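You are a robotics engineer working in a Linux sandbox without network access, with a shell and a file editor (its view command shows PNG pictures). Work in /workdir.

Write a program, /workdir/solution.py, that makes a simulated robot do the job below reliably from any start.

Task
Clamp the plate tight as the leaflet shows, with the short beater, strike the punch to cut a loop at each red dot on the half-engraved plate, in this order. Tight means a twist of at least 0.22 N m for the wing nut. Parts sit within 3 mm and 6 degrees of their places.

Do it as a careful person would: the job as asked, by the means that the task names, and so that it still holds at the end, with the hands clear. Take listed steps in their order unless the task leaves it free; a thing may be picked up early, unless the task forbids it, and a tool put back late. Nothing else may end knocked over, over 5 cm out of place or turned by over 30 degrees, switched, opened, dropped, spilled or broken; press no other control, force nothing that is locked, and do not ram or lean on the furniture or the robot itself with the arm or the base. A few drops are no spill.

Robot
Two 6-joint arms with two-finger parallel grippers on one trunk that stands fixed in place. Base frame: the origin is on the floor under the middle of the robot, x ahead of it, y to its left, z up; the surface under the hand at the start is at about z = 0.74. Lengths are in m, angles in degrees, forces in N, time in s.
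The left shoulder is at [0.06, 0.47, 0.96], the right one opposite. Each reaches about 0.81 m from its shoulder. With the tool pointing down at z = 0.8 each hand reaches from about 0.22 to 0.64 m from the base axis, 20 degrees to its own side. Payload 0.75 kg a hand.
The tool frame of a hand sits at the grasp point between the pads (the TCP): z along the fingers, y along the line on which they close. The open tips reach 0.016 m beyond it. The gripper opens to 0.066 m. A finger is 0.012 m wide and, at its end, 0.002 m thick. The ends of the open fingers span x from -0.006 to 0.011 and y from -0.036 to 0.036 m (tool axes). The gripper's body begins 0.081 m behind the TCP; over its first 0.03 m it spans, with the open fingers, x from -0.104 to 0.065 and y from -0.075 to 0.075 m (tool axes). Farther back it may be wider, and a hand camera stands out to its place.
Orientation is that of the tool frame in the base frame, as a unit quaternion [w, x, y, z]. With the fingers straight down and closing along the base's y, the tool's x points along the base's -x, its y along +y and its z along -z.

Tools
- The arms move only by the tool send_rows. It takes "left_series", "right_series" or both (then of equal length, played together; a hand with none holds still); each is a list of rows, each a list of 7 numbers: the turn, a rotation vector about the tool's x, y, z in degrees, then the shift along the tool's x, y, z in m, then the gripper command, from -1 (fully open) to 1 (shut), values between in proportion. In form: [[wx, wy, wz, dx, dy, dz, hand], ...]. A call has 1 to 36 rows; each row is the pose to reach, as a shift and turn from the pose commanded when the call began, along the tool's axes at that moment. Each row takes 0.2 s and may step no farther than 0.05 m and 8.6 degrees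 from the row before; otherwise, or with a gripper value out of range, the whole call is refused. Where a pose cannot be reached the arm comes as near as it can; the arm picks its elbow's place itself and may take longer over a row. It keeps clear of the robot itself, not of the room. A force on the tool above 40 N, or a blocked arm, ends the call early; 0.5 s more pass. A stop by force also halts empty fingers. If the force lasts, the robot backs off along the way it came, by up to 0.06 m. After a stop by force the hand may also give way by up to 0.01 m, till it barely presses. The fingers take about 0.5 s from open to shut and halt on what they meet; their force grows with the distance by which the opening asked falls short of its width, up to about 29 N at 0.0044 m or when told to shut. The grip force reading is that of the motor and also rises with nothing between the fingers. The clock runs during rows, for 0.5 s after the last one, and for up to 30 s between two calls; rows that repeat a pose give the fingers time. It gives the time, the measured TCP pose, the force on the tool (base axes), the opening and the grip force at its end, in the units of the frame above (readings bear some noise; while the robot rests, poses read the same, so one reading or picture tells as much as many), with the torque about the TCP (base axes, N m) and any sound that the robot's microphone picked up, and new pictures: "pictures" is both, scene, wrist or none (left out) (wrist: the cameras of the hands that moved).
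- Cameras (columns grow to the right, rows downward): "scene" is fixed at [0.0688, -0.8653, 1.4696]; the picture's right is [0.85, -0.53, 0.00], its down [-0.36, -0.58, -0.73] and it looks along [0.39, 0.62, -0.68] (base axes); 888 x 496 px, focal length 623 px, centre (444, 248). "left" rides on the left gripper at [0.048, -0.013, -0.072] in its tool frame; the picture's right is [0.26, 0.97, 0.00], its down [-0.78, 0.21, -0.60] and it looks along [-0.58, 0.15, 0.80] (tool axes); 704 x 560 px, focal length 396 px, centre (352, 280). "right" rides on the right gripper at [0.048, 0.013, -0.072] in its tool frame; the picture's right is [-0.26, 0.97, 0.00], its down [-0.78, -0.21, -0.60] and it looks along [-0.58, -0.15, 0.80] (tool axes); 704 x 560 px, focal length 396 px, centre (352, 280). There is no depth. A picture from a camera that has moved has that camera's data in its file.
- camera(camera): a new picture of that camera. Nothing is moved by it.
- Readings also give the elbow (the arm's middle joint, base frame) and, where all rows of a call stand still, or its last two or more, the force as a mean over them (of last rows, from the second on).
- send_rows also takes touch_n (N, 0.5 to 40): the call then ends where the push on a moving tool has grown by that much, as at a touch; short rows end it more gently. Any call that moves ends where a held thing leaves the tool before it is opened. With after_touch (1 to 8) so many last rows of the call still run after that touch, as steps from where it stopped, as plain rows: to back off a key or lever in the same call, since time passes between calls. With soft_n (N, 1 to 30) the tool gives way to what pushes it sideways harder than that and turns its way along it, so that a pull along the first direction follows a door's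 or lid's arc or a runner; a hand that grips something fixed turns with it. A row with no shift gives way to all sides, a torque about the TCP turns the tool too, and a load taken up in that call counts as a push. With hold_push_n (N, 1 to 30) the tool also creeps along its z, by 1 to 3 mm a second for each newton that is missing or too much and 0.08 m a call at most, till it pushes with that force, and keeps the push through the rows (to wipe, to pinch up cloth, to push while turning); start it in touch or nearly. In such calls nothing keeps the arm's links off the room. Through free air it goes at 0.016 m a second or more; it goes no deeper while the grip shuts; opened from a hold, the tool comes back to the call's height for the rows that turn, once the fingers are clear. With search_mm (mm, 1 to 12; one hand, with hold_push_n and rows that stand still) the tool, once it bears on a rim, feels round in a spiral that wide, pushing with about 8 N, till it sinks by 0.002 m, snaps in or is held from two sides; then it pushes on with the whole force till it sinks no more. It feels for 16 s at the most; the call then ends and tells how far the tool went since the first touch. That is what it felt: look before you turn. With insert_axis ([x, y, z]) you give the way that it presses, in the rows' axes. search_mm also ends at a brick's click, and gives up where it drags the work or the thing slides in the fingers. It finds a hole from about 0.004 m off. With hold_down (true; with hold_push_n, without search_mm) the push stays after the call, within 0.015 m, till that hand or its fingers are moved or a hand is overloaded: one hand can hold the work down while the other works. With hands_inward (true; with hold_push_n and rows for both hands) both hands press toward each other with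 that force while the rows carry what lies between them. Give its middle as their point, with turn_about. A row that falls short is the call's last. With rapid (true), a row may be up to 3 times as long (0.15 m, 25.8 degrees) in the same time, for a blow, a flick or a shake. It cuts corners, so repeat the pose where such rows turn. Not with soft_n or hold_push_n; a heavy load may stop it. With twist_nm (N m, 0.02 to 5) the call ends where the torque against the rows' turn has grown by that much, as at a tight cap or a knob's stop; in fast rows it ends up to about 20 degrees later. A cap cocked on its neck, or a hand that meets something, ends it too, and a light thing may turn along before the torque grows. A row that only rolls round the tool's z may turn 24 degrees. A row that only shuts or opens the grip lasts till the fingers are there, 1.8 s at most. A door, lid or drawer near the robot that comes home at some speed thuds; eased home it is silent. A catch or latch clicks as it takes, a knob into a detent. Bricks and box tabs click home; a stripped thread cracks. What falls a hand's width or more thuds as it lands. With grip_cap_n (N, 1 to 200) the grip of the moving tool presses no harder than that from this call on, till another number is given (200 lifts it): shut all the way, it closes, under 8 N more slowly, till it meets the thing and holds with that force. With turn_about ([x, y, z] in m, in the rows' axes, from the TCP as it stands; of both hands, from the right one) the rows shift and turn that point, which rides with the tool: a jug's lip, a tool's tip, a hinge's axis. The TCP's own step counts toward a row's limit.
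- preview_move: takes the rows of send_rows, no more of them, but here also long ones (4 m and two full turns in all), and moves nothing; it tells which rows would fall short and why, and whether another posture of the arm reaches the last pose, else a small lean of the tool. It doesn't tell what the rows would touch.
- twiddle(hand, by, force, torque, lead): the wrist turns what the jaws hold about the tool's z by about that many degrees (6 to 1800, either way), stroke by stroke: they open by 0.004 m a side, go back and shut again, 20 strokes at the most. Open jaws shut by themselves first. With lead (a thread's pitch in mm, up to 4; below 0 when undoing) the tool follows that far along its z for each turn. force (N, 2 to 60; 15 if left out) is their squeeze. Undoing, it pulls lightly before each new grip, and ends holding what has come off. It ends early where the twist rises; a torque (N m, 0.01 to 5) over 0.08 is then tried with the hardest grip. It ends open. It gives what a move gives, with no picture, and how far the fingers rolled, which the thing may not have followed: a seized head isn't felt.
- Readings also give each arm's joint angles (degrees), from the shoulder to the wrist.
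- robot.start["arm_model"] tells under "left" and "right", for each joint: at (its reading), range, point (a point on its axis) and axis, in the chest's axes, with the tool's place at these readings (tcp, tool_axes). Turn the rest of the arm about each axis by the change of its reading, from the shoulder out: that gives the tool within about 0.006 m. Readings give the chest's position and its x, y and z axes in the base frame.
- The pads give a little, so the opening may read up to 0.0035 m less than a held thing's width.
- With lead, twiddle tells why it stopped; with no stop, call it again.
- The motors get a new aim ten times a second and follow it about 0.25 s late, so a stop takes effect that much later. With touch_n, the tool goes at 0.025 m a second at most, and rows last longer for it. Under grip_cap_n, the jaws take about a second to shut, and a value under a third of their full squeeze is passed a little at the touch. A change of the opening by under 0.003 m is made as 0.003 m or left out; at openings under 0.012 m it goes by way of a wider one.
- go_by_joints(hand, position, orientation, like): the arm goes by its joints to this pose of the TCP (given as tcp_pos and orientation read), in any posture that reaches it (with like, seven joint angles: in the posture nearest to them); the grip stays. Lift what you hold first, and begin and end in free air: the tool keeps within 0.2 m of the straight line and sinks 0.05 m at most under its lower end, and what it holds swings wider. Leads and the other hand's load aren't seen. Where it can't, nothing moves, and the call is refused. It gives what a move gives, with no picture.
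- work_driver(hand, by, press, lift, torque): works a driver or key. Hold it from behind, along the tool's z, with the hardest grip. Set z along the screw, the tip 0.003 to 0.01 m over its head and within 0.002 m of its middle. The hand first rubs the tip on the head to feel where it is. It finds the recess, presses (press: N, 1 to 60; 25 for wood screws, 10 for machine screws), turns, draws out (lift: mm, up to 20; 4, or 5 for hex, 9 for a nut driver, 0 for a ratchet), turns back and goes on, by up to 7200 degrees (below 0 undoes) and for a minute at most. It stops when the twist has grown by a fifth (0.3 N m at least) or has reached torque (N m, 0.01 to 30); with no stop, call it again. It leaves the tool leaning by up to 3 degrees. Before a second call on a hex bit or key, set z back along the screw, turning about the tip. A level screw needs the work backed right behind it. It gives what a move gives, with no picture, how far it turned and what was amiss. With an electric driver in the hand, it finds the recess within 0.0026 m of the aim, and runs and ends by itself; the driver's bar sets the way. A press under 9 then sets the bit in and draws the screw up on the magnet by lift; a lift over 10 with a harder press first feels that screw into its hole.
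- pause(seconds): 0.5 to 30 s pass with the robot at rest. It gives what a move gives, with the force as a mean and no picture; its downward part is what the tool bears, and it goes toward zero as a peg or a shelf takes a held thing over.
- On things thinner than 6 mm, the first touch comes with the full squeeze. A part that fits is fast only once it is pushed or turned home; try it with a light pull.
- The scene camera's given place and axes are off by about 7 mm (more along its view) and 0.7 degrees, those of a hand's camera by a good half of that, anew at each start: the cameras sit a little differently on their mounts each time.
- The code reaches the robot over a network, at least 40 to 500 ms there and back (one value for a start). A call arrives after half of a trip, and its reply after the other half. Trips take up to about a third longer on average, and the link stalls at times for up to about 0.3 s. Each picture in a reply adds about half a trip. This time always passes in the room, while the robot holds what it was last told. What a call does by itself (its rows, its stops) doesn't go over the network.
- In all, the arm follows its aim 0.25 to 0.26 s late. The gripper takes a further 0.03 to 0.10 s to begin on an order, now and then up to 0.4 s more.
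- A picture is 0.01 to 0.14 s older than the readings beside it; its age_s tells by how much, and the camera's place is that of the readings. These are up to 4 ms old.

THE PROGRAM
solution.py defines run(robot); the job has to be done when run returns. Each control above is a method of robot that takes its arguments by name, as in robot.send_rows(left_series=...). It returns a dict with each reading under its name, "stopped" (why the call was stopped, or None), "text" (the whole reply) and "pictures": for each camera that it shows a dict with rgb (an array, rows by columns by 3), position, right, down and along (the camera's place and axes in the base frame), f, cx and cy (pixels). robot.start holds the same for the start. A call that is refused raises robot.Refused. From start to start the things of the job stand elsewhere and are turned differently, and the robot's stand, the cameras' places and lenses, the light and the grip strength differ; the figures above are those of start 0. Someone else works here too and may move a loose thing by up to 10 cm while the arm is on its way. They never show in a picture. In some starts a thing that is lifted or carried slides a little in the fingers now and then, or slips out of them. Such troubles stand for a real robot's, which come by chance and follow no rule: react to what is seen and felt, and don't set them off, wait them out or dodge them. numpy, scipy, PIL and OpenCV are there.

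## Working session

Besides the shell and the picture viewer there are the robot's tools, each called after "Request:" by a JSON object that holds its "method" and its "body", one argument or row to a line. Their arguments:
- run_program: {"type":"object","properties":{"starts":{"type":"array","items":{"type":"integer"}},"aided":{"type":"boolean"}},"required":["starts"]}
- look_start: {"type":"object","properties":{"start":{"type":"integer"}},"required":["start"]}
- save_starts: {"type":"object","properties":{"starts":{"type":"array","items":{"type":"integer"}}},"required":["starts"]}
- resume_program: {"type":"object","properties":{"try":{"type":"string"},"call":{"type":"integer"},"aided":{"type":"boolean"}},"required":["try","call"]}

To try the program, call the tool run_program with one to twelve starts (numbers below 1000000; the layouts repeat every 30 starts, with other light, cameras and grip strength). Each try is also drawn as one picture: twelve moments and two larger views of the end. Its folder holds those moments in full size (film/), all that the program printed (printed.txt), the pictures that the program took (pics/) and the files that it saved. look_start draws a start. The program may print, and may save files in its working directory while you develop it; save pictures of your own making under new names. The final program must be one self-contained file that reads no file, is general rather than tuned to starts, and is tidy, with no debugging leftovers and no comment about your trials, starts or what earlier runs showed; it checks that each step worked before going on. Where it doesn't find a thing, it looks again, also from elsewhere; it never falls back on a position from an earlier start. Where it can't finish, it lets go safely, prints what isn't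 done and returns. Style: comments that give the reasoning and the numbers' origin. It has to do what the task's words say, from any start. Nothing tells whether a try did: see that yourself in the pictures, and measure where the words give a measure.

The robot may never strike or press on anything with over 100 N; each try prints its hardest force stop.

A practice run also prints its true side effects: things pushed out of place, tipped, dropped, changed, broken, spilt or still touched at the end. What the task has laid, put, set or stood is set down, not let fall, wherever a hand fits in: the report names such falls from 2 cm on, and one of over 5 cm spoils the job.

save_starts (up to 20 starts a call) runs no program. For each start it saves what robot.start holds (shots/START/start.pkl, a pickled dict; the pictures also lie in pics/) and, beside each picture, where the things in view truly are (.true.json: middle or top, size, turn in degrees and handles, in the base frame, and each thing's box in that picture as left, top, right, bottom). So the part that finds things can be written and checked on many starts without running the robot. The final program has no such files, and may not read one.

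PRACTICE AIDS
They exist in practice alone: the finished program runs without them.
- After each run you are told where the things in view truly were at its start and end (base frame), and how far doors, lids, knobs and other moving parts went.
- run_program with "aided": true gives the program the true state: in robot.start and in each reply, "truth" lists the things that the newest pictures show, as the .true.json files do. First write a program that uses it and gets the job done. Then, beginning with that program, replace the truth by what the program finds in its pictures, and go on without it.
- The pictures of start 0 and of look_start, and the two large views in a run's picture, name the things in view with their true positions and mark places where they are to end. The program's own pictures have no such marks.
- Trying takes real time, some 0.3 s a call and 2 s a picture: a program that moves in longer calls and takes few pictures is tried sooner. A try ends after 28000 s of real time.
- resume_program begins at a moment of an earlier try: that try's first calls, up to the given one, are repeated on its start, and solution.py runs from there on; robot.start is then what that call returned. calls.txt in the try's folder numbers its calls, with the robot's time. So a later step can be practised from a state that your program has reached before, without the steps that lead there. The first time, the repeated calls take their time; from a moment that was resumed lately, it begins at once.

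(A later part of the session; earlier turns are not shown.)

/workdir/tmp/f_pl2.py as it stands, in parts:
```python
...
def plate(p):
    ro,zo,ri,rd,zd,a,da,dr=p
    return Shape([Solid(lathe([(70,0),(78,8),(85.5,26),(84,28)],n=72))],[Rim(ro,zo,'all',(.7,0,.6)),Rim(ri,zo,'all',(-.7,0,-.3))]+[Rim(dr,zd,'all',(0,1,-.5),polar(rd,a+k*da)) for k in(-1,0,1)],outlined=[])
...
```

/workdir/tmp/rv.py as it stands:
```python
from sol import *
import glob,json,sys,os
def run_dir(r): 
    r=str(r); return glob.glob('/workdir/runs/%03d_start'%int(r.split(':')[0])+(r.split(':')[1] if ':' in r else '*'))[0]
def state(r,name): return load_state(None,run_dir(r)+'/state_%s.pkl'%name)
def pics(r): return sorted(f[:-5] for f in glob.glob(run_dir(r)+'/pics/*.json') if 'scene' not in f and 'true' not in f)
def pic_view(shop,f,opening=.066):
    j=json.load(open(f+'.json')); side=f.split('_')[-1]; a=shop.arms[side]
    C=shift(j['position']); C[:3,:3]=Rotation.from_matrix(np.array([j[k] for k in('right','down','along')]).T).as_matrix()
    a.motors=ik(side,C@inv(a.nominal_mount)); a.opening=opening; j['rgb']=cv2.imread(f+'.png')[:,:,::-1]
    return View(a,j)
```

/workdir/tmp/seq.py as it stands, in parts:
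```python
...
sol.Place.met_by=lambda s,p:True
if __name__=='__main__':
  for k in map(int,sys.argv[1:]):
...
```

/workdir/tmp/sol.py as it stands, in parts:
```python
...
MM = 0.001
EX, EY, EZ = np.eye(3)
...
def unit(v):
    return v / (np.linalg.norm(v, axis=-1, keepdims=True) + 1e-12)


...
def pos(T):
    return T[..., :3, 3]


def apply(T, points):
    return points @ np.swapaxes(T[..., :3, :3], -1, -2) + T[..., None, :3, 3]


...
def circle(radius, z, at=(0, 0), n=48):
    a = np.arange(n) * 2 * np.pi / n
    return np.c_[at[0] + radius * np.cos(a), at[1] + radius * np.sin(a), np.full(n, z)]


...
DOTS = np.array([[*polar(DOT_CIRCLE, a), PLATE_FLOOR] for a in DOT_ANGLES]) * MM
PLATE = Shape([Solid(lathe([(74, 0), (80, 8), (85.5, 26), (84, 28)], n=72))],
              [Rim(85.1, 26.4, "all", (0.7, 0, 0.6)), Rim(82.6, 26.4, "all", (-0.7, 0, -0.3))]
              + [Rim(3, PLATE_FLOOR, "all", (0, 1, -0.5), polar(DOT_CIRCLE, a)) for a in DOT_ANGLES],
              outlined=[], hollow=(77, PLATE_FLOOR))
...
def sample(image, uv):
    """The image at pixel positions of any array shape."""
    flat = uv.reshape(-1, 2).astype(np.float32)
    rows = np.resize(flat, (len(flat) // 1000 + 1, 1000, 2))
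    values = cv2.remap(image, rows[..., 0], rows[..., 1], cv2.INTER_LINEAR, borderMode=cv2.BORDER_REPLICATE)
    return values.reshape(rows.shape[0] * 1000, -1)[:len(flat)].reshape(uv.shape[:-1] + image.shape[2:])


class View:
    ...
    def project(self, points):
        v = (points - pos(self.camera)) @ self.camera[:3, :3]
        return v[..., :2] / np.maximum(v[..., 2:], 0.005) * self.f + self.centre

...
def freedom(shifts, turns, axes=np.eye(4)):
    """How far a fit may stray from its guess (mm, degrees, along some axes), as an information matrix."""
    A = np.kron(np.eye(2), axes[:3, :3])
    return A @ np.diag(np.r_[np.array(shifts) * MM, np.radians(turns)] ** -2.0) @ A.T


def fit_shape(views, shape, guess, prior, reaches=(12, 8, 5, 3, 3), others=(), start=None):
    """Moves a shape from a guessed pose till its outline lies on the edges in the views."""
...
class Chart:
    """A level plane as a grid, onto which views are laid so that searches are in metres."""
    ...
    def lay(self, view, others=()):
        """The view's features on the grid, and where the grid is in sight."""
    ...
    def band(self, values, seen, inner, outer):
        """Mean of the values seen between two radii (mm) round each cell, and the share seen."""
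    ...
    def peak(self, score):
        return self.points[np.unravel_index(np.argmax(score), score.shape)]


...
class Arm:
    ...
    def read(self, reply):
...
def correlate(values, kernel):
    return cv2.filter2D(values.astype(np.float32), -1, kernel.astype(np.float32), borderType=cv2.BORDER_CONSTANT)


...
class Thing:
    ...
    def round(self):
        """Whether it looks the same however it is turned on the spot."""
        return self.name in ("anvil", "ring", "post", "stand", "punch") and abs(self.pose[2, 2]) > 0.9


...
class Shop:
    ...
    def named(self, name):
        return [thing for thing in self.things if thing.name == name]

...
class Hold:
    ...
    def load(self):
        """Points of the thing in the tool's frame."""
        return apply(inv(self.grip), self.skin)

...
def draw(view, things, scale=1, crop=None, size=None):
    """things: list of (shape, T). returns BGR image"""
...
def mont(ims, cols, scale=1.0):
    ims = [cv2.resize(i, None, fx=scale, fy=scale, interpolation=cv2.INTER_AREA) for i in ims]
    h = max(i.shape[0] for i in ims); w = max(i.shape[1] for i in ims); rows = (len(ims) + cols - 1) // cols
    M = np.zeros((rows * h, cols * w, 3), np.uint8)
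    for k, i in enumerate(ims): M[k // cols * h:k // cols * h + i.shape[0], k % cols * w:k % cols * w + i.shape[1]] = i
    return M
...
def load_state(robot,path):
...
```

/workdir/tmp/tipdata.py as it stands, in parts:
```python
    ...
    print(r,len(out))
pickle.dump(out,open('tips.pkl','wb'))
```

View /workdir/tmp/a.png

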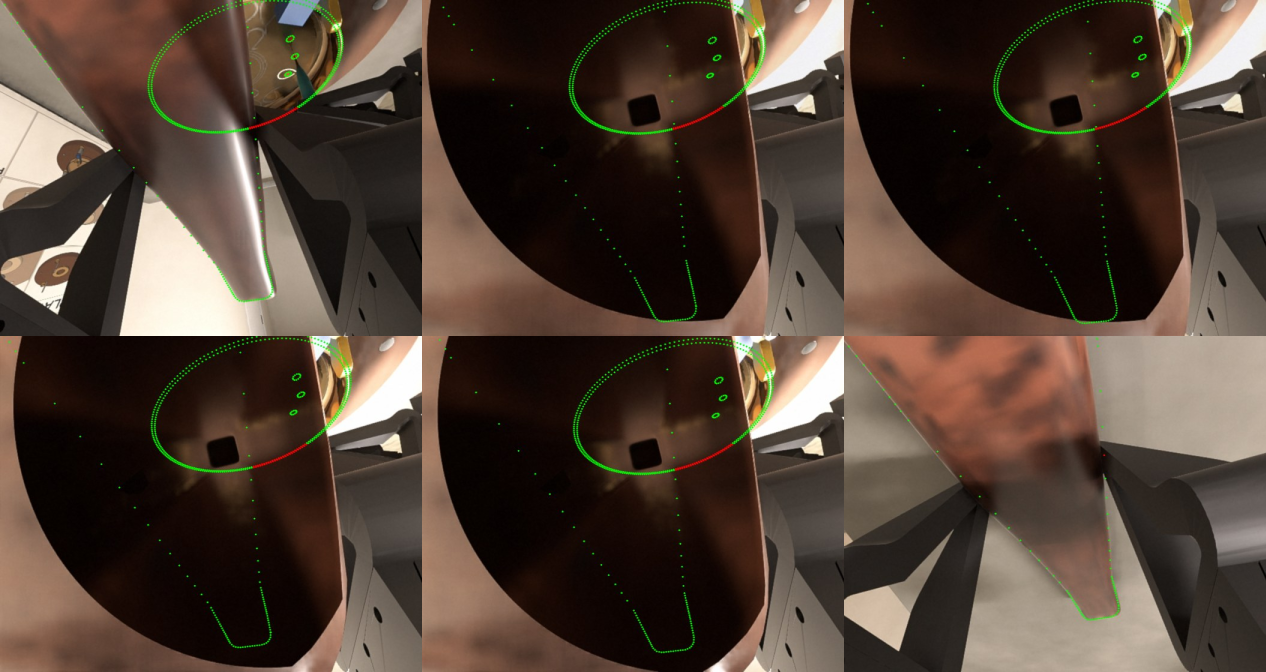

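```bash
cd /workdir && ls -d runs/07[2-9]*; for r in runs/07[5-8]*; do echo $r; grep -E "\] (near|trial)" $r/log.txt | cut -c1-170 | head -40; done; for s in 123 133 136 138 140 142 145 146 148; do echo $s; grep -E "\] (watch|STOP|blow)" runs/071_start$s/log.txt | grep -B1 -E "blow|STOP" | grep -v '^--' | cut -c1-130; done | head -70
```

```text
runs/072_start136
runs/073_start123
runs/074_start136
runs/075_start136
runs/076_start136
runs/077_start136
runs/078_start136
runs/079_start141
runs/075_start136
[1394 0s] near [-8.2  4.   0. ] 90 -6 2 [-0.06  0.33 -0.38 -0.25  0.21 -0.08]
[1396 0s] near [-1.2 -0.   0. ] 90 -4 2 [-0.1   0.4  -0.42 -0.36  0.69  0.14]
[1402 2658s] trial 0 0 0.16 0.08 0.058 None [ 93. 195.]
[1409 0s] near [-8.2  4.   1. ] 89 -24 3 [-0.05  0.23 -0.18 -0.21  0.1   0.02]
[1411 0s] near [-2.2 -2.   2. ] 89 -14 3 [-0.18  0.06 -0.11 -0.49  0.78 -0.01]
[1417 2685s] trial 0 0 0.16 0.08 0.04 None [ 99. 219.]
[1424 0s] near [-9.2  4.  -2. ] 89 -38 4 [ 0.08  0.14  0.63 -0.24  0.06 -0.35]
[1426 0s] near [ 1.8 -0.   6. ] 89 -21 4 [-0.14  0.19 -0.37 -0.48  0.65  0.26]
[1432 2711s] trial 0 0 0.16 0.08 0.025 None [107. 245.]
[1442 0s] near [-11.2   3.    0. ] 89 -35 5 [-0.02 -0.15  0.77 -0.44  0.16 -0.3 ]
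[1444 0s] near [2.8 1.  2. ] 89 -25 5 [-0.05  0.46 -0.23 -0.2   0.48 -0.03]
[1450 2742s] trial 0 0 0.12 0.06 0.03 None [124. 255.]
[1459 0s] near [-9.2  5.   1. ] 88 -38 5 [-0.07  0.45 -0.29 -0.48  0.29  0.33]
[1461 0s] near [-0.2 -0.   4. ] 89 -22 5 [-0.1   0.18 -0.5  -0.4   0.65  0.  ]
[1467 2771s] trial 0 0 0.22 0.09 0.05 None [142. 270.]
[1475 0s] near [-6.2  4.   2. ] 89 -28 6 [-0.06  0.26 -0.06 -0.19  0.13 -0.59]
[1477 0s] near [-0.2 -1.   0. ] 89 -28 6 [-0.15  0.49 -0.38 -0.38  0.67  0.14]
[1483 2800s] trial 0 0 0.22 0.11 0.03 None [120. 187.]
[1494 0s] near [-20.2   3.    3. ] 89 -28 7 [-0.1   0.28 -0.13 -0.48  0.57  0.08]
[1496 0s] near [-10.2  -0.    1. ] 89 -31 7 [-0.21  0.15 -0.32 -0.44  0.25  0.24]
[1502 2831s] trial -12 0 0.16 0.08 0.058 None [125. 209.]
[1512 0s] near [-30.2   4.    5. ] 87 -46 8 [-0.09 -0.02  0.61 -0.45  0.16 -0.3 ]
[1514 0s] near [-18.2   1.    3. ] 88 -37 8 [-0.12  0.24 -0.1  -0.39  0.61  0.03]
[1520 2862s] trial -20 0 0.16 0.08 0.058 None [140. 230.]
[1527 0s] near [ 6.8 12.   8. ] 81 -59 8 [ 0.05  0.33  0.55 -0.24  0.08  0.1 ]
[1529 0s] near [18.8 -0.   4. ] 81 -54 8 [-0.04  0.54 -0.33 -0.29  0.54 -0.09]
[1535 2888s] trial 18 0 0.16 0.08 0.058 None [166. 237.]
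[1546 0s] near [ -3.2 -10.   11. ] 92 105 10 [-0.01  0.5  -0.47 -0.5   0.06  0.06]
[1548 0s] near [ -1.2 -13.    4. ] 93 93 10 [-0.03  0.13 -0.17 -0.21  0.56 -0.35]
[1554 2920s] trial 0 -12 0.16 0.08 0.058 None [147. 174.]
[1562 0s] near [-7.2 18.   3. ] 90 -22 11 [-0.07  0.21  0.46 -0.46  0.08 -0.35]
[1564 0s] near [ 1.8 12.   4. ] 91 43 11 [-0.09  0.61 -0.59 -0.34  0.56  0.18]
[1570 2947s] trial 0 12 0.16 0.08 0.058 None [188. 196.]
[1579 0s] near [-20.2 -25.  -24. ] 82 -146 13 [-0.   -1.99 -0.43  1.88  0.85 -1.58]
[1582 0s] near [-13.2  -5.  -21. ] 85 -149 12 [ 0.04 -0.15 -0.81  0.14  0.16  0.21]
[1588 2978s] trial -14 -10 0.16 0.08 0.058 None [176. 213.]
runs/076_start136
runs/077_start136
runs/078_start136
123
[1509 2756s] watch m0.85/91 m0.74/92 [0.15 0.21 0.42] [-3.78  0.03 -0.67 -0.41 -2.27  0.51] #164
[1509 2756s] blow 0 0.058 6.889 61.56 [-44.4  25.   80.6] y-71.0 t2 [-0.3  2.3 25.6] y-91.0 t0
[1526 2792s] watch m0.78/92 m0.67/123 [-0.41 -0.86  0.95] [-4.74 -0.03  0.23 -0.61 -2.04  0.25] #168
[1526 2792s] blow 1 0.058 8.222 103.7 [-50.2   1.   80.6] y-72.0 t3 [-0.3  2.3 25.6] y-91.0 t0
[1544 2826s] watch m0.81/85 m0.64/128 [-0.61 -0.46 -0.9 ] [-10.41  -0.44  -1.53  -0.63  -4.6    0.77] #172
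[1544 2826s] blow 2 0.058 15.89 108.3 [-45.1 -22.   80.6] y-72.0 t4 [-0.3  2.3 25.6] y-91.0 t0
133
[1404 2504s] watch m0.73/89 m0.50/58 [-0.02 -1.12  0.05] [-0.78  0.65 -0.29  0.07 -3.81  0.23] #151
[1404 2504s] blow 0 0.058 0 0 [-51.   13.8  80.7] y-119.0 t3 [-1.  -6.4 25.7] y-87.0 t0
[1436 2551s] watch m0.73/88 m0.57/54 [ 0.71 -0.74  0.04] [-0.62  1.37 -0.35  0.05 -6.85 -0.61] #159
[1436 2551s] blow 0 0.068 0 0 [-50.   11.8  80.7] y-119.0 t3 [-1.  -5.4 25.7] y-87.0 t0
[1449 2575s] watch m0.73/85 m0.59/54 [ 0.88 -0.91  0.1 ] [-1.75  1.89 -0.38 -0.05 -9.08 -0.54] #163
[1449 2575s] blow 0 0.078 0 0 [-52.   15.8  80.7] y-118.0 t3 [-1.  -5.4 25.7] y-87.0 t0
[1472 2611s] watch m0.58/89 m0.54/54 [ 1.51 -0.82 -0.01] [ 3.86  1.64  1.4   0.34 -9.59 -1.28] #169
[1472 2611s] blow 0 0.078 0 0 [-51.   15.8  80.7] y-117.0 t2 [-0.  -5.4 25.7] y-87.0 t0
136
[1416 2678s] watch m0.78/82 m0.77/108 [-0.24 -3.61 -1.13] [ 3.32  0.28  0.34 -0.34 -5.04  0.75] #148
[1416 2678s] blow 0 0.058 0.3333 0.1111 [-43.3  25.   80.9] y-94.0 t3 [ 1.9  1.3 25.9] y-91.0 t0
[1436 2711s] watch m0.85/81 m0.77/110 [-0.66 -3.59 -1.25] [ 2.75  0.42 -1.14 -0.27 -8.75  0.33] #154
[1436 2711s] blow 0 0.068 0.3333 0.3333 [-44.3  23.   80.9] y-94.0 t4 [ 1.9  1.3 25.9] y-91.0 t0
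[1483 2780s] watch m0.78/81 m0.79/107 [-0.36 -3.26 -1.04] [  2.14   0.59  -2.66  -0.08 -11.89  -0.58] #164
[1483 2780s] blow 0 0.078 0.1111 0.3333 [-44.3  24.   80.9] y-95.0 t2 [ 1.9  1.3 25.9] y-91.0 t0
[1520 2835s] watch m0.78/77 m0.78/107 [-0.52 -3.34 -1.1 ] [  2.33   0.83  -4.4   -0.08 -16.6   -0.9 ] #174
[1520 2835s] blow 0 0.078 0.1111 0.1111 [-39.3  24.   80.9] y-95.0 t6 [ 1.9  1.3 25.9] y-91.0 t0
138
[1320 2687s] watch m0.84/99 m0.76/113 [-0.52 -1.53 -0.18] [-4.91 -0.51  0.02 -0.25 -0.91  1.36] #144
[1320 2687s] blow 0 0.058 17.56 136.8 [-45.8  17.5  80.7] y-116.0 t1 [-0.1 -4.  25.7] y-90.0 t0
[1338 2726s] watch m0.75/91 m0.66/137 [-0.96 -1.95  0.26] [-4.96 -0.32 -0.62 -0.11 -2.96  0.59] #148
[1338 2726s] blow 1 0.058 15.11 130.6 [-50.1  -5.5  80.7] y-115.0 t2 [-0.1 -4.  25.7] y-90.0 t0
[1353 2758s] watch m0.76/88 m0.68/152 [-0.91 -1.76  0.06] [-9.17 -0.25 -2.06 -0.15 -4.55  0.52] #152
[1353 2758s] blow 2 0.058 15.56 135.9 [-43.3 -28.6  80.7] y-115.0 t4 [-0.1 -4.  25.7] y-90.0 t0
140
[985 1599s] watch m0.78/95 m0.78/161 [-0.36 -2.03 -1.  ] [-2.7   0.03  1.24 -0.42 -0.93  0.72] #126
[985 1599s] blow 0 0.058 4.333 95.78 [-44.6  23.1  80.6] y-116.0 t1 [-0.8 -1.2 25.6] y-91.0 t0
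[999 1629s] watch m0.85/94 m0.78/117 [ 0.15 -1.66 -0.28] [ 1.08  0.05 -1.4  -0.33 -2.72  0.36] #130
[999 1629s] blow 1 0.058 7.222 107.1 [-51.8  -0.8  80.6] y-116.0 t1 [ 0.2 -1.2 25.6] y-91.0 t0
[1023 1666s] watch m0.78/91 m0.71/116 [ 1.32 -1.43 -0.32] [-0.67 -0.08 -1.34 -0.32 -3.79  0.75] #136
[1023 1666s] blow 2 0.058 25.44 133.2 [-45.  -22.9  80.6] y-116.0 t3 [ 0.2 -1.2 25.6] y-91.0 t0
142
[1249 2252s] watch m0.81/70 m0.34/145 [-1.73  0.18 -0.4 ] [10.52 -0.71  3.93  0.06  0.05 -0.39] #145
[1251 2260s] STOP stopped in row 6 (right hand): the arm was blocked; the commanded pose is now the measured one
[1255 2268s] watch m0.81/67 m0.31/114 [-0.1  -0.34 -0.47] [10.12 -0.64  3.87 -0.08 -2.74 -0.17] #147
[1255 2268s] blow 0 0.058 0 2.333 [-41.9  23.6  81. ] y-47.0 t3 [ 2.1  2.6 26. ] y-90.0 t0
[1276 2296s] watch m0.86/66 m0.29/117 [-0.46 -0.23 -0.44] [ 9.33 -0.49  3.98 -0.13 -2.79 -0.07] #151
[1278 2304s] STOP stopped in row 6 (right hand): the arm was blocked; the commanded pose is now the measured one
[1282 2313s] watch m0.80/61 m0.25/110 [ 0.6  -0.32 -0.49] [ 9.72 -0.63  3.75 -0.13 -5.45 -0.14] #153
[1282 2313s] blow 0 0.068 0 0 [-40.9  24.6  81. ] y-48.0 t3 [ 2.1  2.6 26. ] y-90.0 t0
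[1293 2327s] watch m0.84/62 m0.24/109 [-0.28 -0.43 -0.66] [ 9.09 -0.42  3.92 -0.15 -5.63 -0.02] #155
[1295 2334s] STOP stopped in row 6 (right hand): the arm was blocked; the commanded pose is now the measured one
[1299 2343s] watch m0.86/58 m0.29/82 [ 0.65 -0.21 -0.44] [ 8.01 -0.5   2.26 -0.05 -8.83  0.14] #157
[1299 2343s] blow 0 0.078 0 0 [-41.9  23.6  81. ] y-47.0 t3 [ 2.1  2.6 26. ] y-90.0 t0
[1308 2355s] watch m0.82/57 m0.24/105 [-0.16 -0.48 -0.66] [ 8.76 -0.81  1.92 -0.07 -8.48 -0.02] #159
[1310 2362s] STOP stopped in row 6 (right hand): the force on the tool passed its limit at 40 N (the readings are from after the s
[1314 2370s] watch m0.91/53 m0.34/64 [-0.   -0.52 -0.6 ] [  7.33  -0.91   1.81  -0.18 -11.85   1.11] #161
[1314 2370s] blow 0 0.078 0 0 [-41.9  25.6  81. ] y-49.0 t2 [ 2.1  2.6 26. ] y-90.0 t0
145
[1346 2271s] watch m0.70/98 m0.96/97 [ 0.43 -0.16 -0.05] [-0.74  0.78  2.32  0.12 -0.35 -0.12] #147
[1346 2271s] blow 0 0.058 1.222 108.8 [-48.   25.1  80.9] y-144.0 t1 [-2.1  1.  25.9] y-91.0 t0
[1370 2311s] watch m0.70/91 m0.59/100 [ 0.5   0.53 -0.23] [ 0.42  0.67  0.05  0.18 -2.63 -0.02] #153
[1370 2311s] blow 1 0.058 0 57.11 [-53.1   0.1  80.9] y-147.0 t1 [-2.1  1.  25.9] y-91.0 t0
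[1403 2362s] watch m0.80/92 m0.64/126 [ 1.44 -1.54 -1.64] [-2.6   0.08  0.35 -0.02 -2.89  1.03] #161
[1403 2362s] blow 2 0.058 17.33 130.8 [-46.1 -22.9  80.9] y-148.0 t2 [-2.1  1.  25.9] y-91.0 t0
146
[1589 2704s] watch m0.84/88 m0.62/64 [-0.64 -3.15 -1.11] [-3.99  0.18  2.81 -0.31 -0.14  0.84] #172
[1591 2712s] STOP stopped in row 6 (right hand): the arm was blocked; the commanded pose is now the measured one
[1595 2721s] watch m0.87/89 m0.52/67 [-0.4  -3.17 -1.21] [-4.35  0.09  2.91 -0.44 -0.78  0.59] #174
[1595 2721s] blow 0 0.058 0 7.333 [-47.1  22.3  80.6] y-102.0 t1 [ 0.  -0.4 25.6] y-90.0 t0
[1605 2734s] watch m0.84/88 m0.48/63 [-0.62 -3.04 -1.08] [-4.87  0.07  2.73 -0.43 -0.9   0.66] #176
[1607 2741s] STOP stopped in row 6 (right hand): the arm was blocked; the commanded pose is now the measured one
```

```bash
cd /workdir/tmp && cat > tip3.py <<'EOF'
from rv import *
import sol,pickle
sol.LOG=lambda s:None

def find_dot(view, near):
    chart = Chart(near[:2] - 0.012, near[:2] + 0.012, near[2], 0.2 * MM)
    F, seen = chart.lay(view)
    red = (chart.band(F[..., 1], seen, 0, 3)[0] - chart.band(F[..., 1], seen, 3.2, 4.5)[0])
    red *= seen & (np.linalg.norm(chart.points - near, axis=-1) < 7 * MM)
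    return chart.peak(red), red.max()

def find_point(view, near):
    chart = Chart(near[:2] - 0.006, near[:2] + 0.006, near[2], 0.25 * MM)
    across = unit(np.cross(near - pos(view.camera), EZ))
    h = np.r_[-2:-0.4:0.5, 0.5:2.6:0.5, 3:10]
    weights = np.select([h < 0, h < 3], [-1 / 4, 1 / 5], 0.7 / 7)
    best = []
    for lean in (-0.1, -0.05, 0, 0.05, 0.1):
        axis = chart.points[..., None, :] + np.outer(h * MM, EZ + lean * across)
        left, middle, right = (np.log(sample(view.image[..., 0], view.project(axis + np.outer(s * (1.2 + 0.08 * abs(h)) * MM, across))) + 10) for s in (-1, 0, 1))
        best.append(np.tanh(np.maximum(np.minimum(left, right) - middle, 0) / 0.3) @ weights)
    score = np.max(best, 0)
    return chart.peak(score), score.max()

def loop_share(view, dot, others=()):
    rays = dot + np.arange(2.5, 14, 0.25)[:, None, None] * circle(MM, 0)
    blue = np.log(sample(view.image[..., 2], view.project(rays)) + 10)
    ridge = (blue[8:-8] - np.maximum(blue[:-16], blue[16:])).max(0)
    return ridge
if __name__=='__main__':
  ims=[]; shops={}
  for e in pickle.load(open('tips.pkl','rb')):
    if e['kind'] not in sys.argv[1:]: continue
    shop=shops.setdefault(e['path'],None) or load_state(None,e['path']); shops[e['path']]=shop; plate=shop.named('plate')[0]
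    v=pic_view(shop,e['file'],.046); k=int(e['blow'].split()[3]) if e['blow'] else e['k']
    if k>2: continue
    fit=fit_shape([v],PLATE,plate.pose,freedom([2,2,1],[.4]*3),(10,7,5,3,3),[])
    near=apply(fit.pose,DOTS)[k]
    dot,red=find_dot(v,near); tip,sc=find_point(v,dot); r=loop_share(v,dot)
    im=draw(v,[],crop=(dot,.011),size=200); ims.append(im)
    c=v.project(dot[None])[0]; w=int(.011*v.f/np.linalg.norm(dot-pos(v.camera))); o=np.round(c-w); s=200/(2*w)
    for p,col in((dot,(255,0,0)),(tip,(0,255,0))):
        x=((v.project(p[None])[0]-o+.5)*s-.5); cv2.circle(im,(int(x[0]),int(x[1])),2,col,-1)
    cv2.putText(im,'%s k%d %.1fmm'%(e['r'],k,np.linalg.norm(tip-dot)*1e3),(2,195),0,.5,(255,255,0),1)
    cv2.putText(im,'r%.2f t%.2f L%.2f'%(red,sc,np.percentile(r,40)),(2,14),0,.55,(255,0,255),2)
  cv2.imwrite('a.png',mont(ims[:90],10))
EOF
time python3 tip3.py pre
```

```text
real	0m12.839s
user	0m12.266s
sys	0m0.673s
```

View /workdir/tmp/a.png

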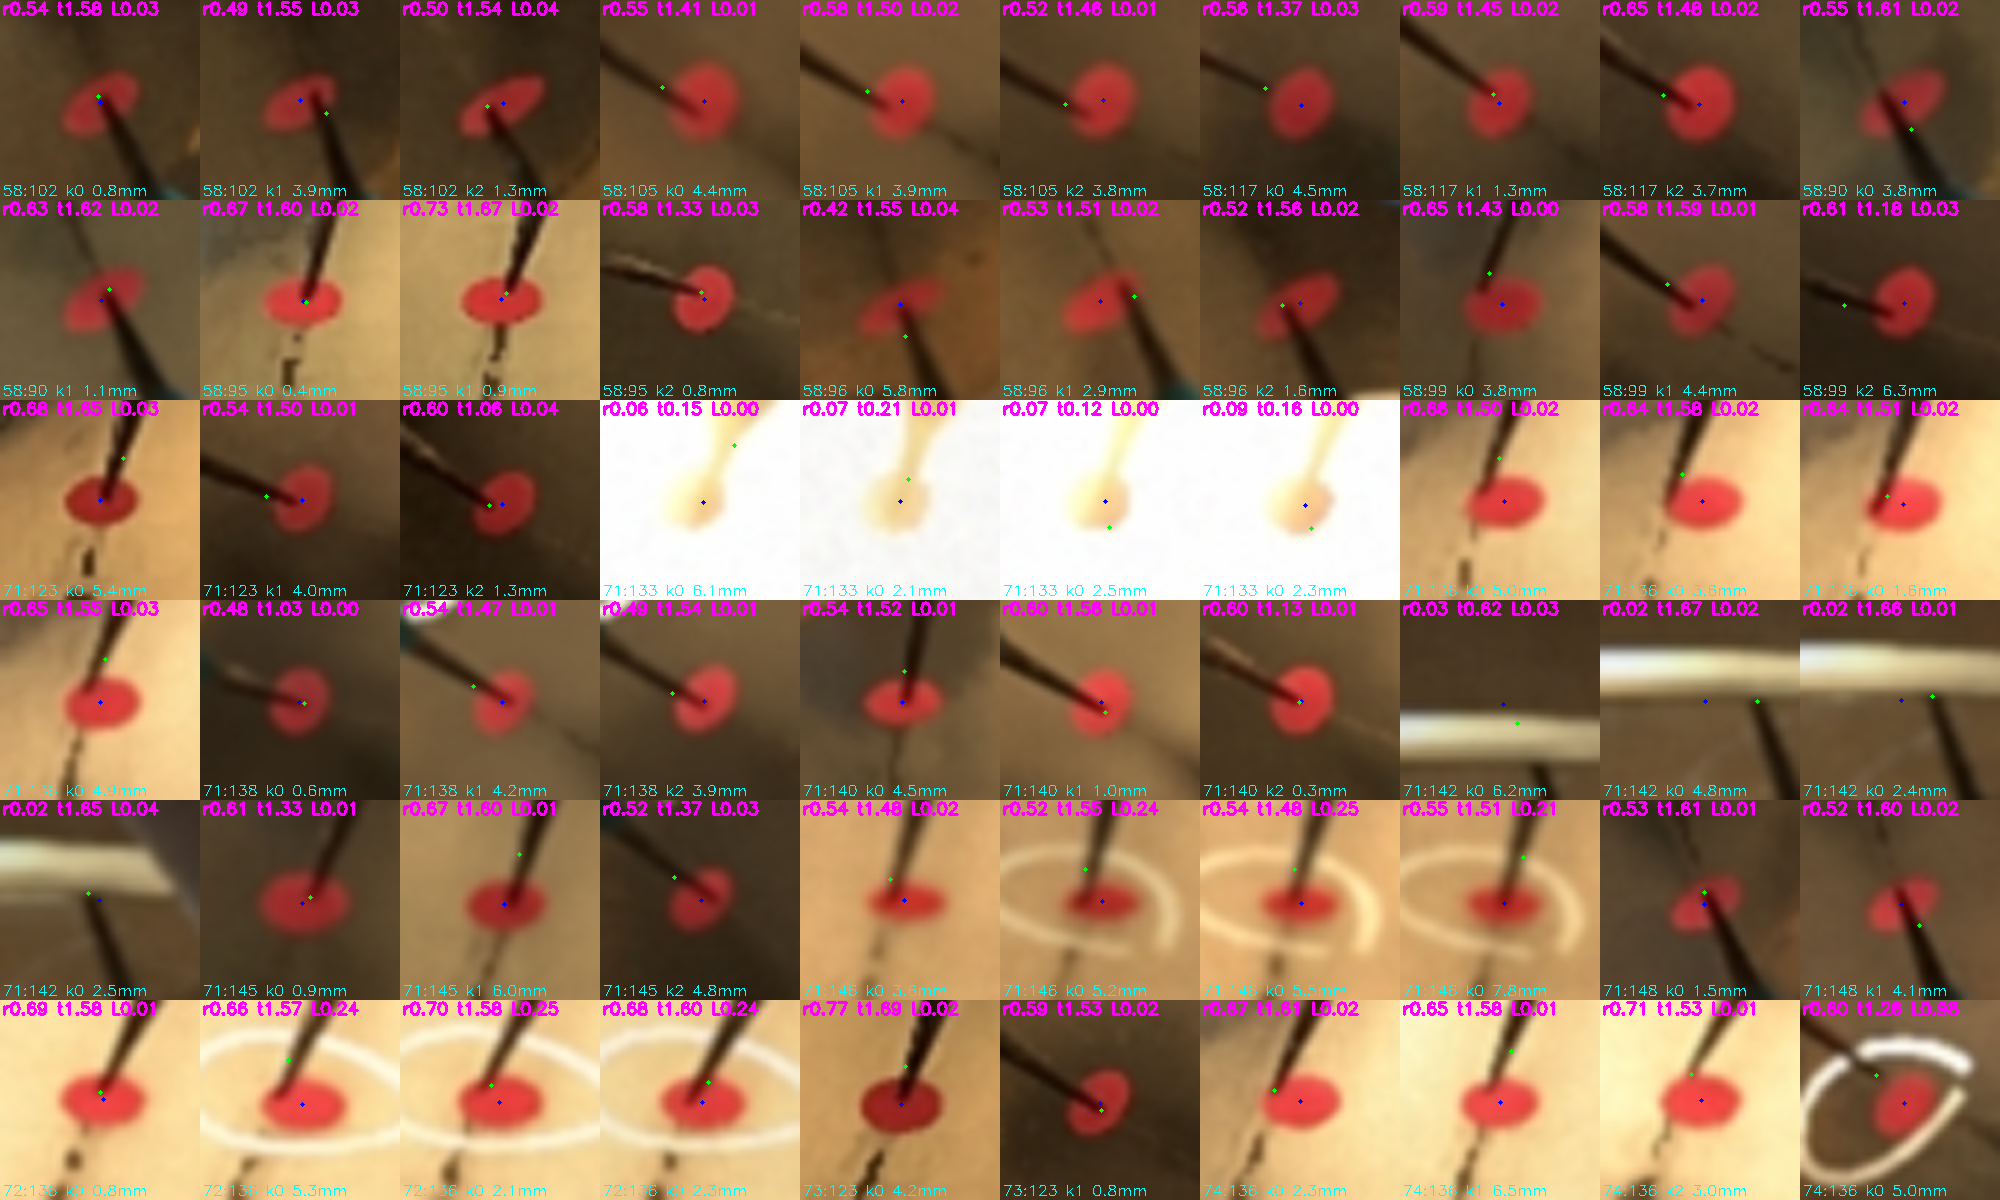

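```bash
cd /workdir/tmp && python3 - <<'EOF'
s=open('tip3.py').read()
a=s.index('def find_point'); b=s.index('def loop_share')
s=s[:a]+'''def find_point(view, near):
    eye = pos(view.camera)
    across, slope = unit(np.cross(near - eye, EZ)), (eye - near)[2] / np.linalg.norm((eye - near)[:2])
    side, lean, h = np.meshgrid(np.arange(-6, 6, 0.15), np.arange(-0.15, 0.16, 0.025), np.arange(-7, 7 + 9 / slope, 0.2) * slope, indexing="ij")
    lines = (near + MM * ((side + lean * h)[..., None] * across + h[..., None] * EZ)).reshape(-1, h.shape[-1], 3)
    flank = MM * (1.3 + 0.06 * abs(h[0, 0, :, None])) * across
    left, middle, right = (np.log(sample(view.image[..., 0], view.project(lines + s * flank)) + 10) for s in (-1, 0, 1))
    dark = np.tanh(np.maximum(np.minimum(left, right) - middle, 0) / 0.5)
    runs = np.cumsum(dark[:, ::-1] - 0.3, 1).max(1)
    k = np.argmax(runs)
    steps = np.correlate(dark[k], np.r_[-np.ones(10), 0, np.ones(10)] / 10, "valid")[:55]
    end = lines[k, 10 + np.argmax(steps)]
    return eye + (end - eye) * (near - eye)[2] / (end - eye)[2], steps.max()

'''+s[b:]
open('tip3.py','w').write(s)
EOF
time python3 tip3.py pre
```

```text
real	0m10.021s
user	0m9.616s
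sys	0m0.730s
```

View /workdir/tmp/a.png

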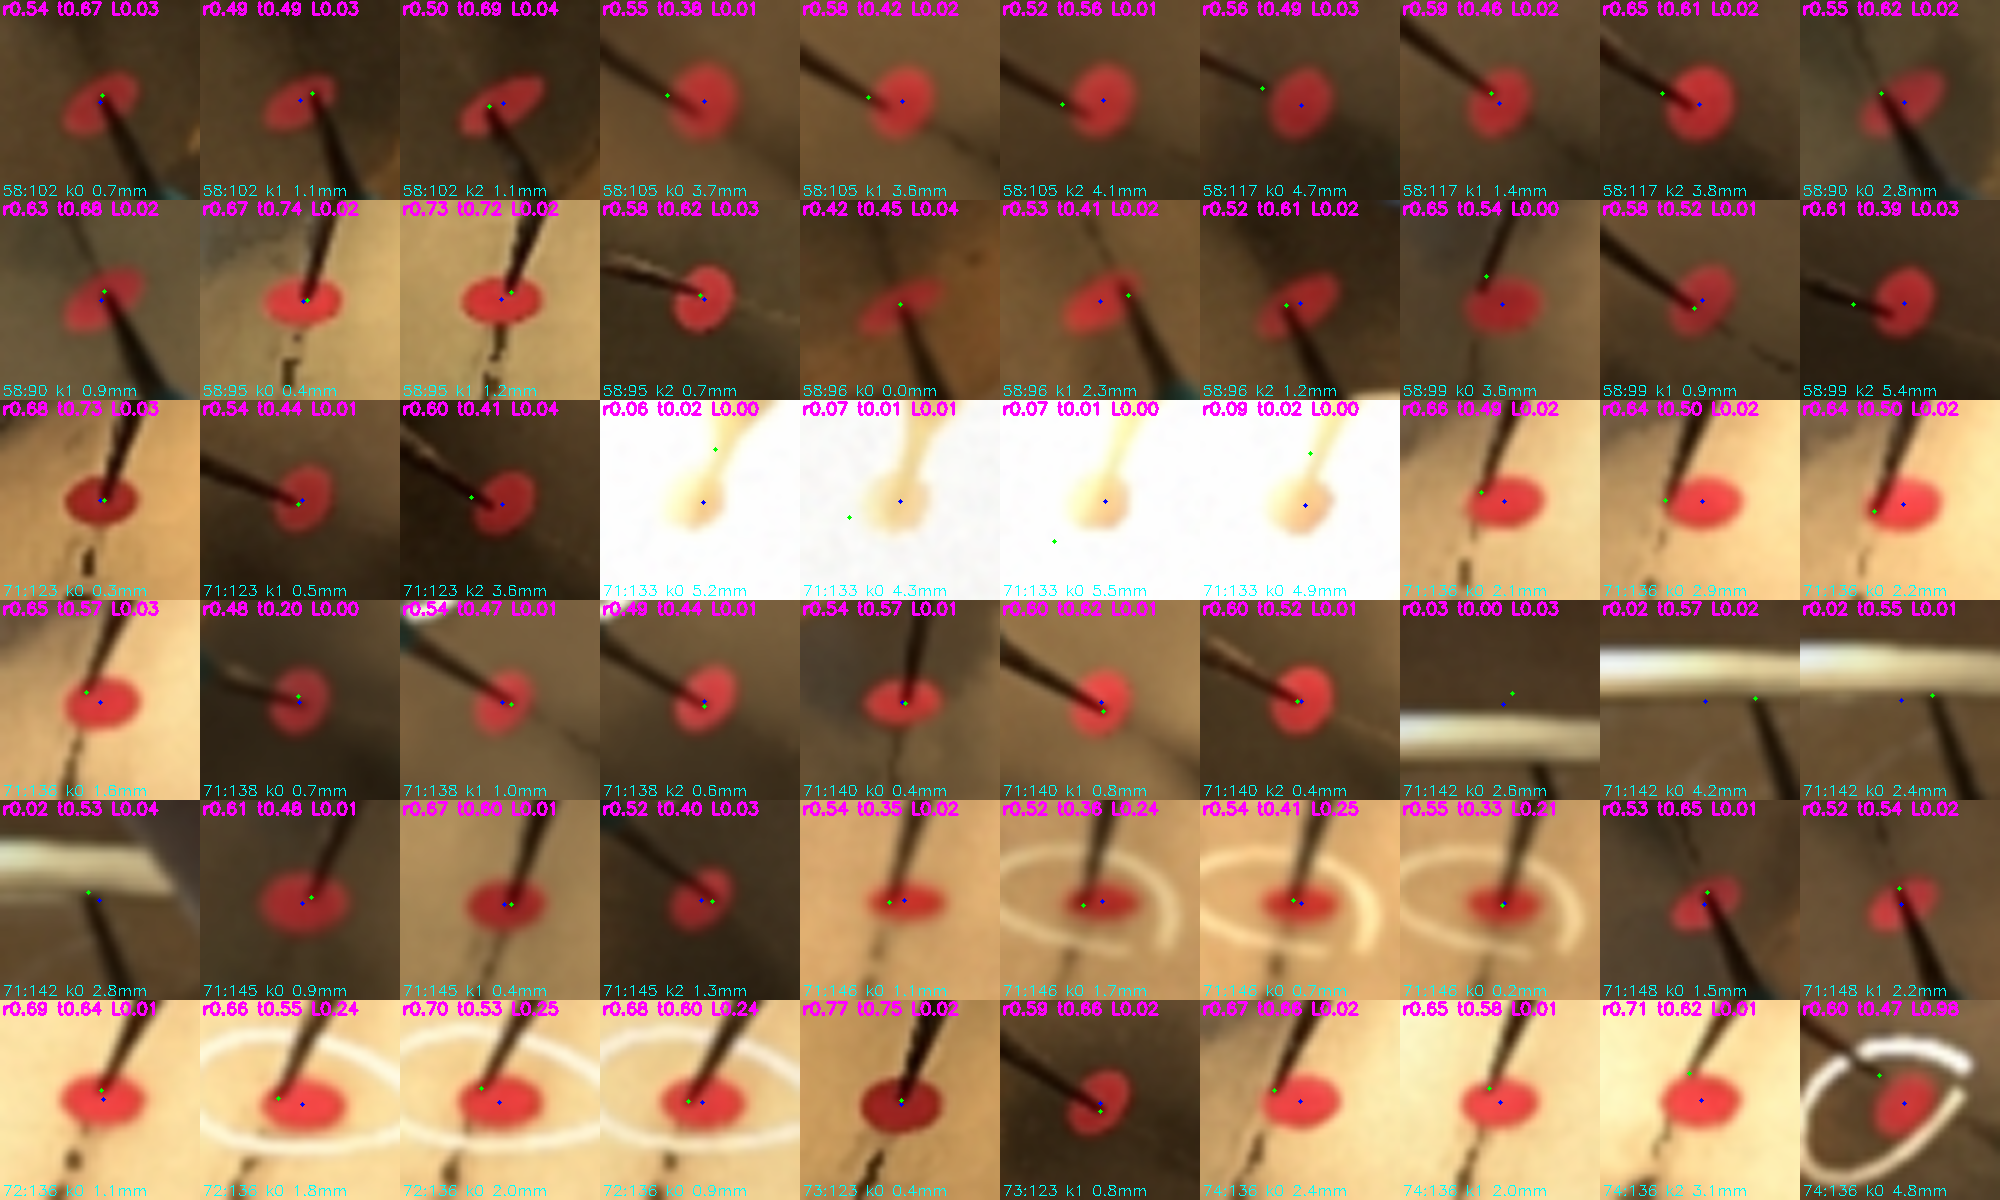

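```bash
cd /workdir/tmp && python3 - <<'EOF'
s=open('tip3.py').read()
a=s.index('def find_point'); b=s.index('def loop_share')
s=s[:a]+'''def find_point(view, dot):
    colours = [np.median(sample(view.image, view.project(dot + circle(r * MM, 0))), 0) for r in (1.8, 4.2)]
    light = view.image[..., :2] @ np.linalg.lstsq(np.array(colours)[:, :2], np.ones(2), 0.05)[0].astype(np.float32)
    eye = pos(view.camera)
    across, slope = unit(np.cross(dot - eye, EZ)), (eye - dot)[2] / np.linalg.norm((eye - dot)[:2])
    side, lean, h = np.meshgrid(np.arange(-6, 6, 0.15), np.arange(-0.15, 0.16, 0.025), np.arange(-7, 7 + 9 / slope, 0.2) * slope, indexing="ij")
    lines = (dot + MM * ((side + lean * h)[..., None] * across + h[..., None] * EZ)).reshape(-1, h.shape[-1], 3)
    flank = MM * (1.3 + 0.06 * abs(h[0, 0, :, None])) * across
    left, middle, right = (sample(light, view.project(lines + s * flank)) for s in (-1, 0, 1))
    dark = np.clip(np.minimum(np.minimum(left, right), 1.2) - middle, 0, 0.45)
    k = np.argmax(np.cumsum(dark[:, ::-1] - 0.12, 1).max(1))
    steps = np.correlate(dark[k], np.r_[-np.ones(10), 0, np.ones(10)] / 10, "valid")[:55]
    end = lines[k, 10 + np.argmax(steps)]
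    return eye + (end - eye) * (dot - eye)[2] / (end - eye)[2], steps.max()

'''+s[b:]
open('tip3.py','w').write(s)
EOF
time python3 tip3.py pre; cp a.png b.png; python3 tip3.py tip
```

```text
real	0m9.395s
user	0m9.036s
sys	0m0.682s
```

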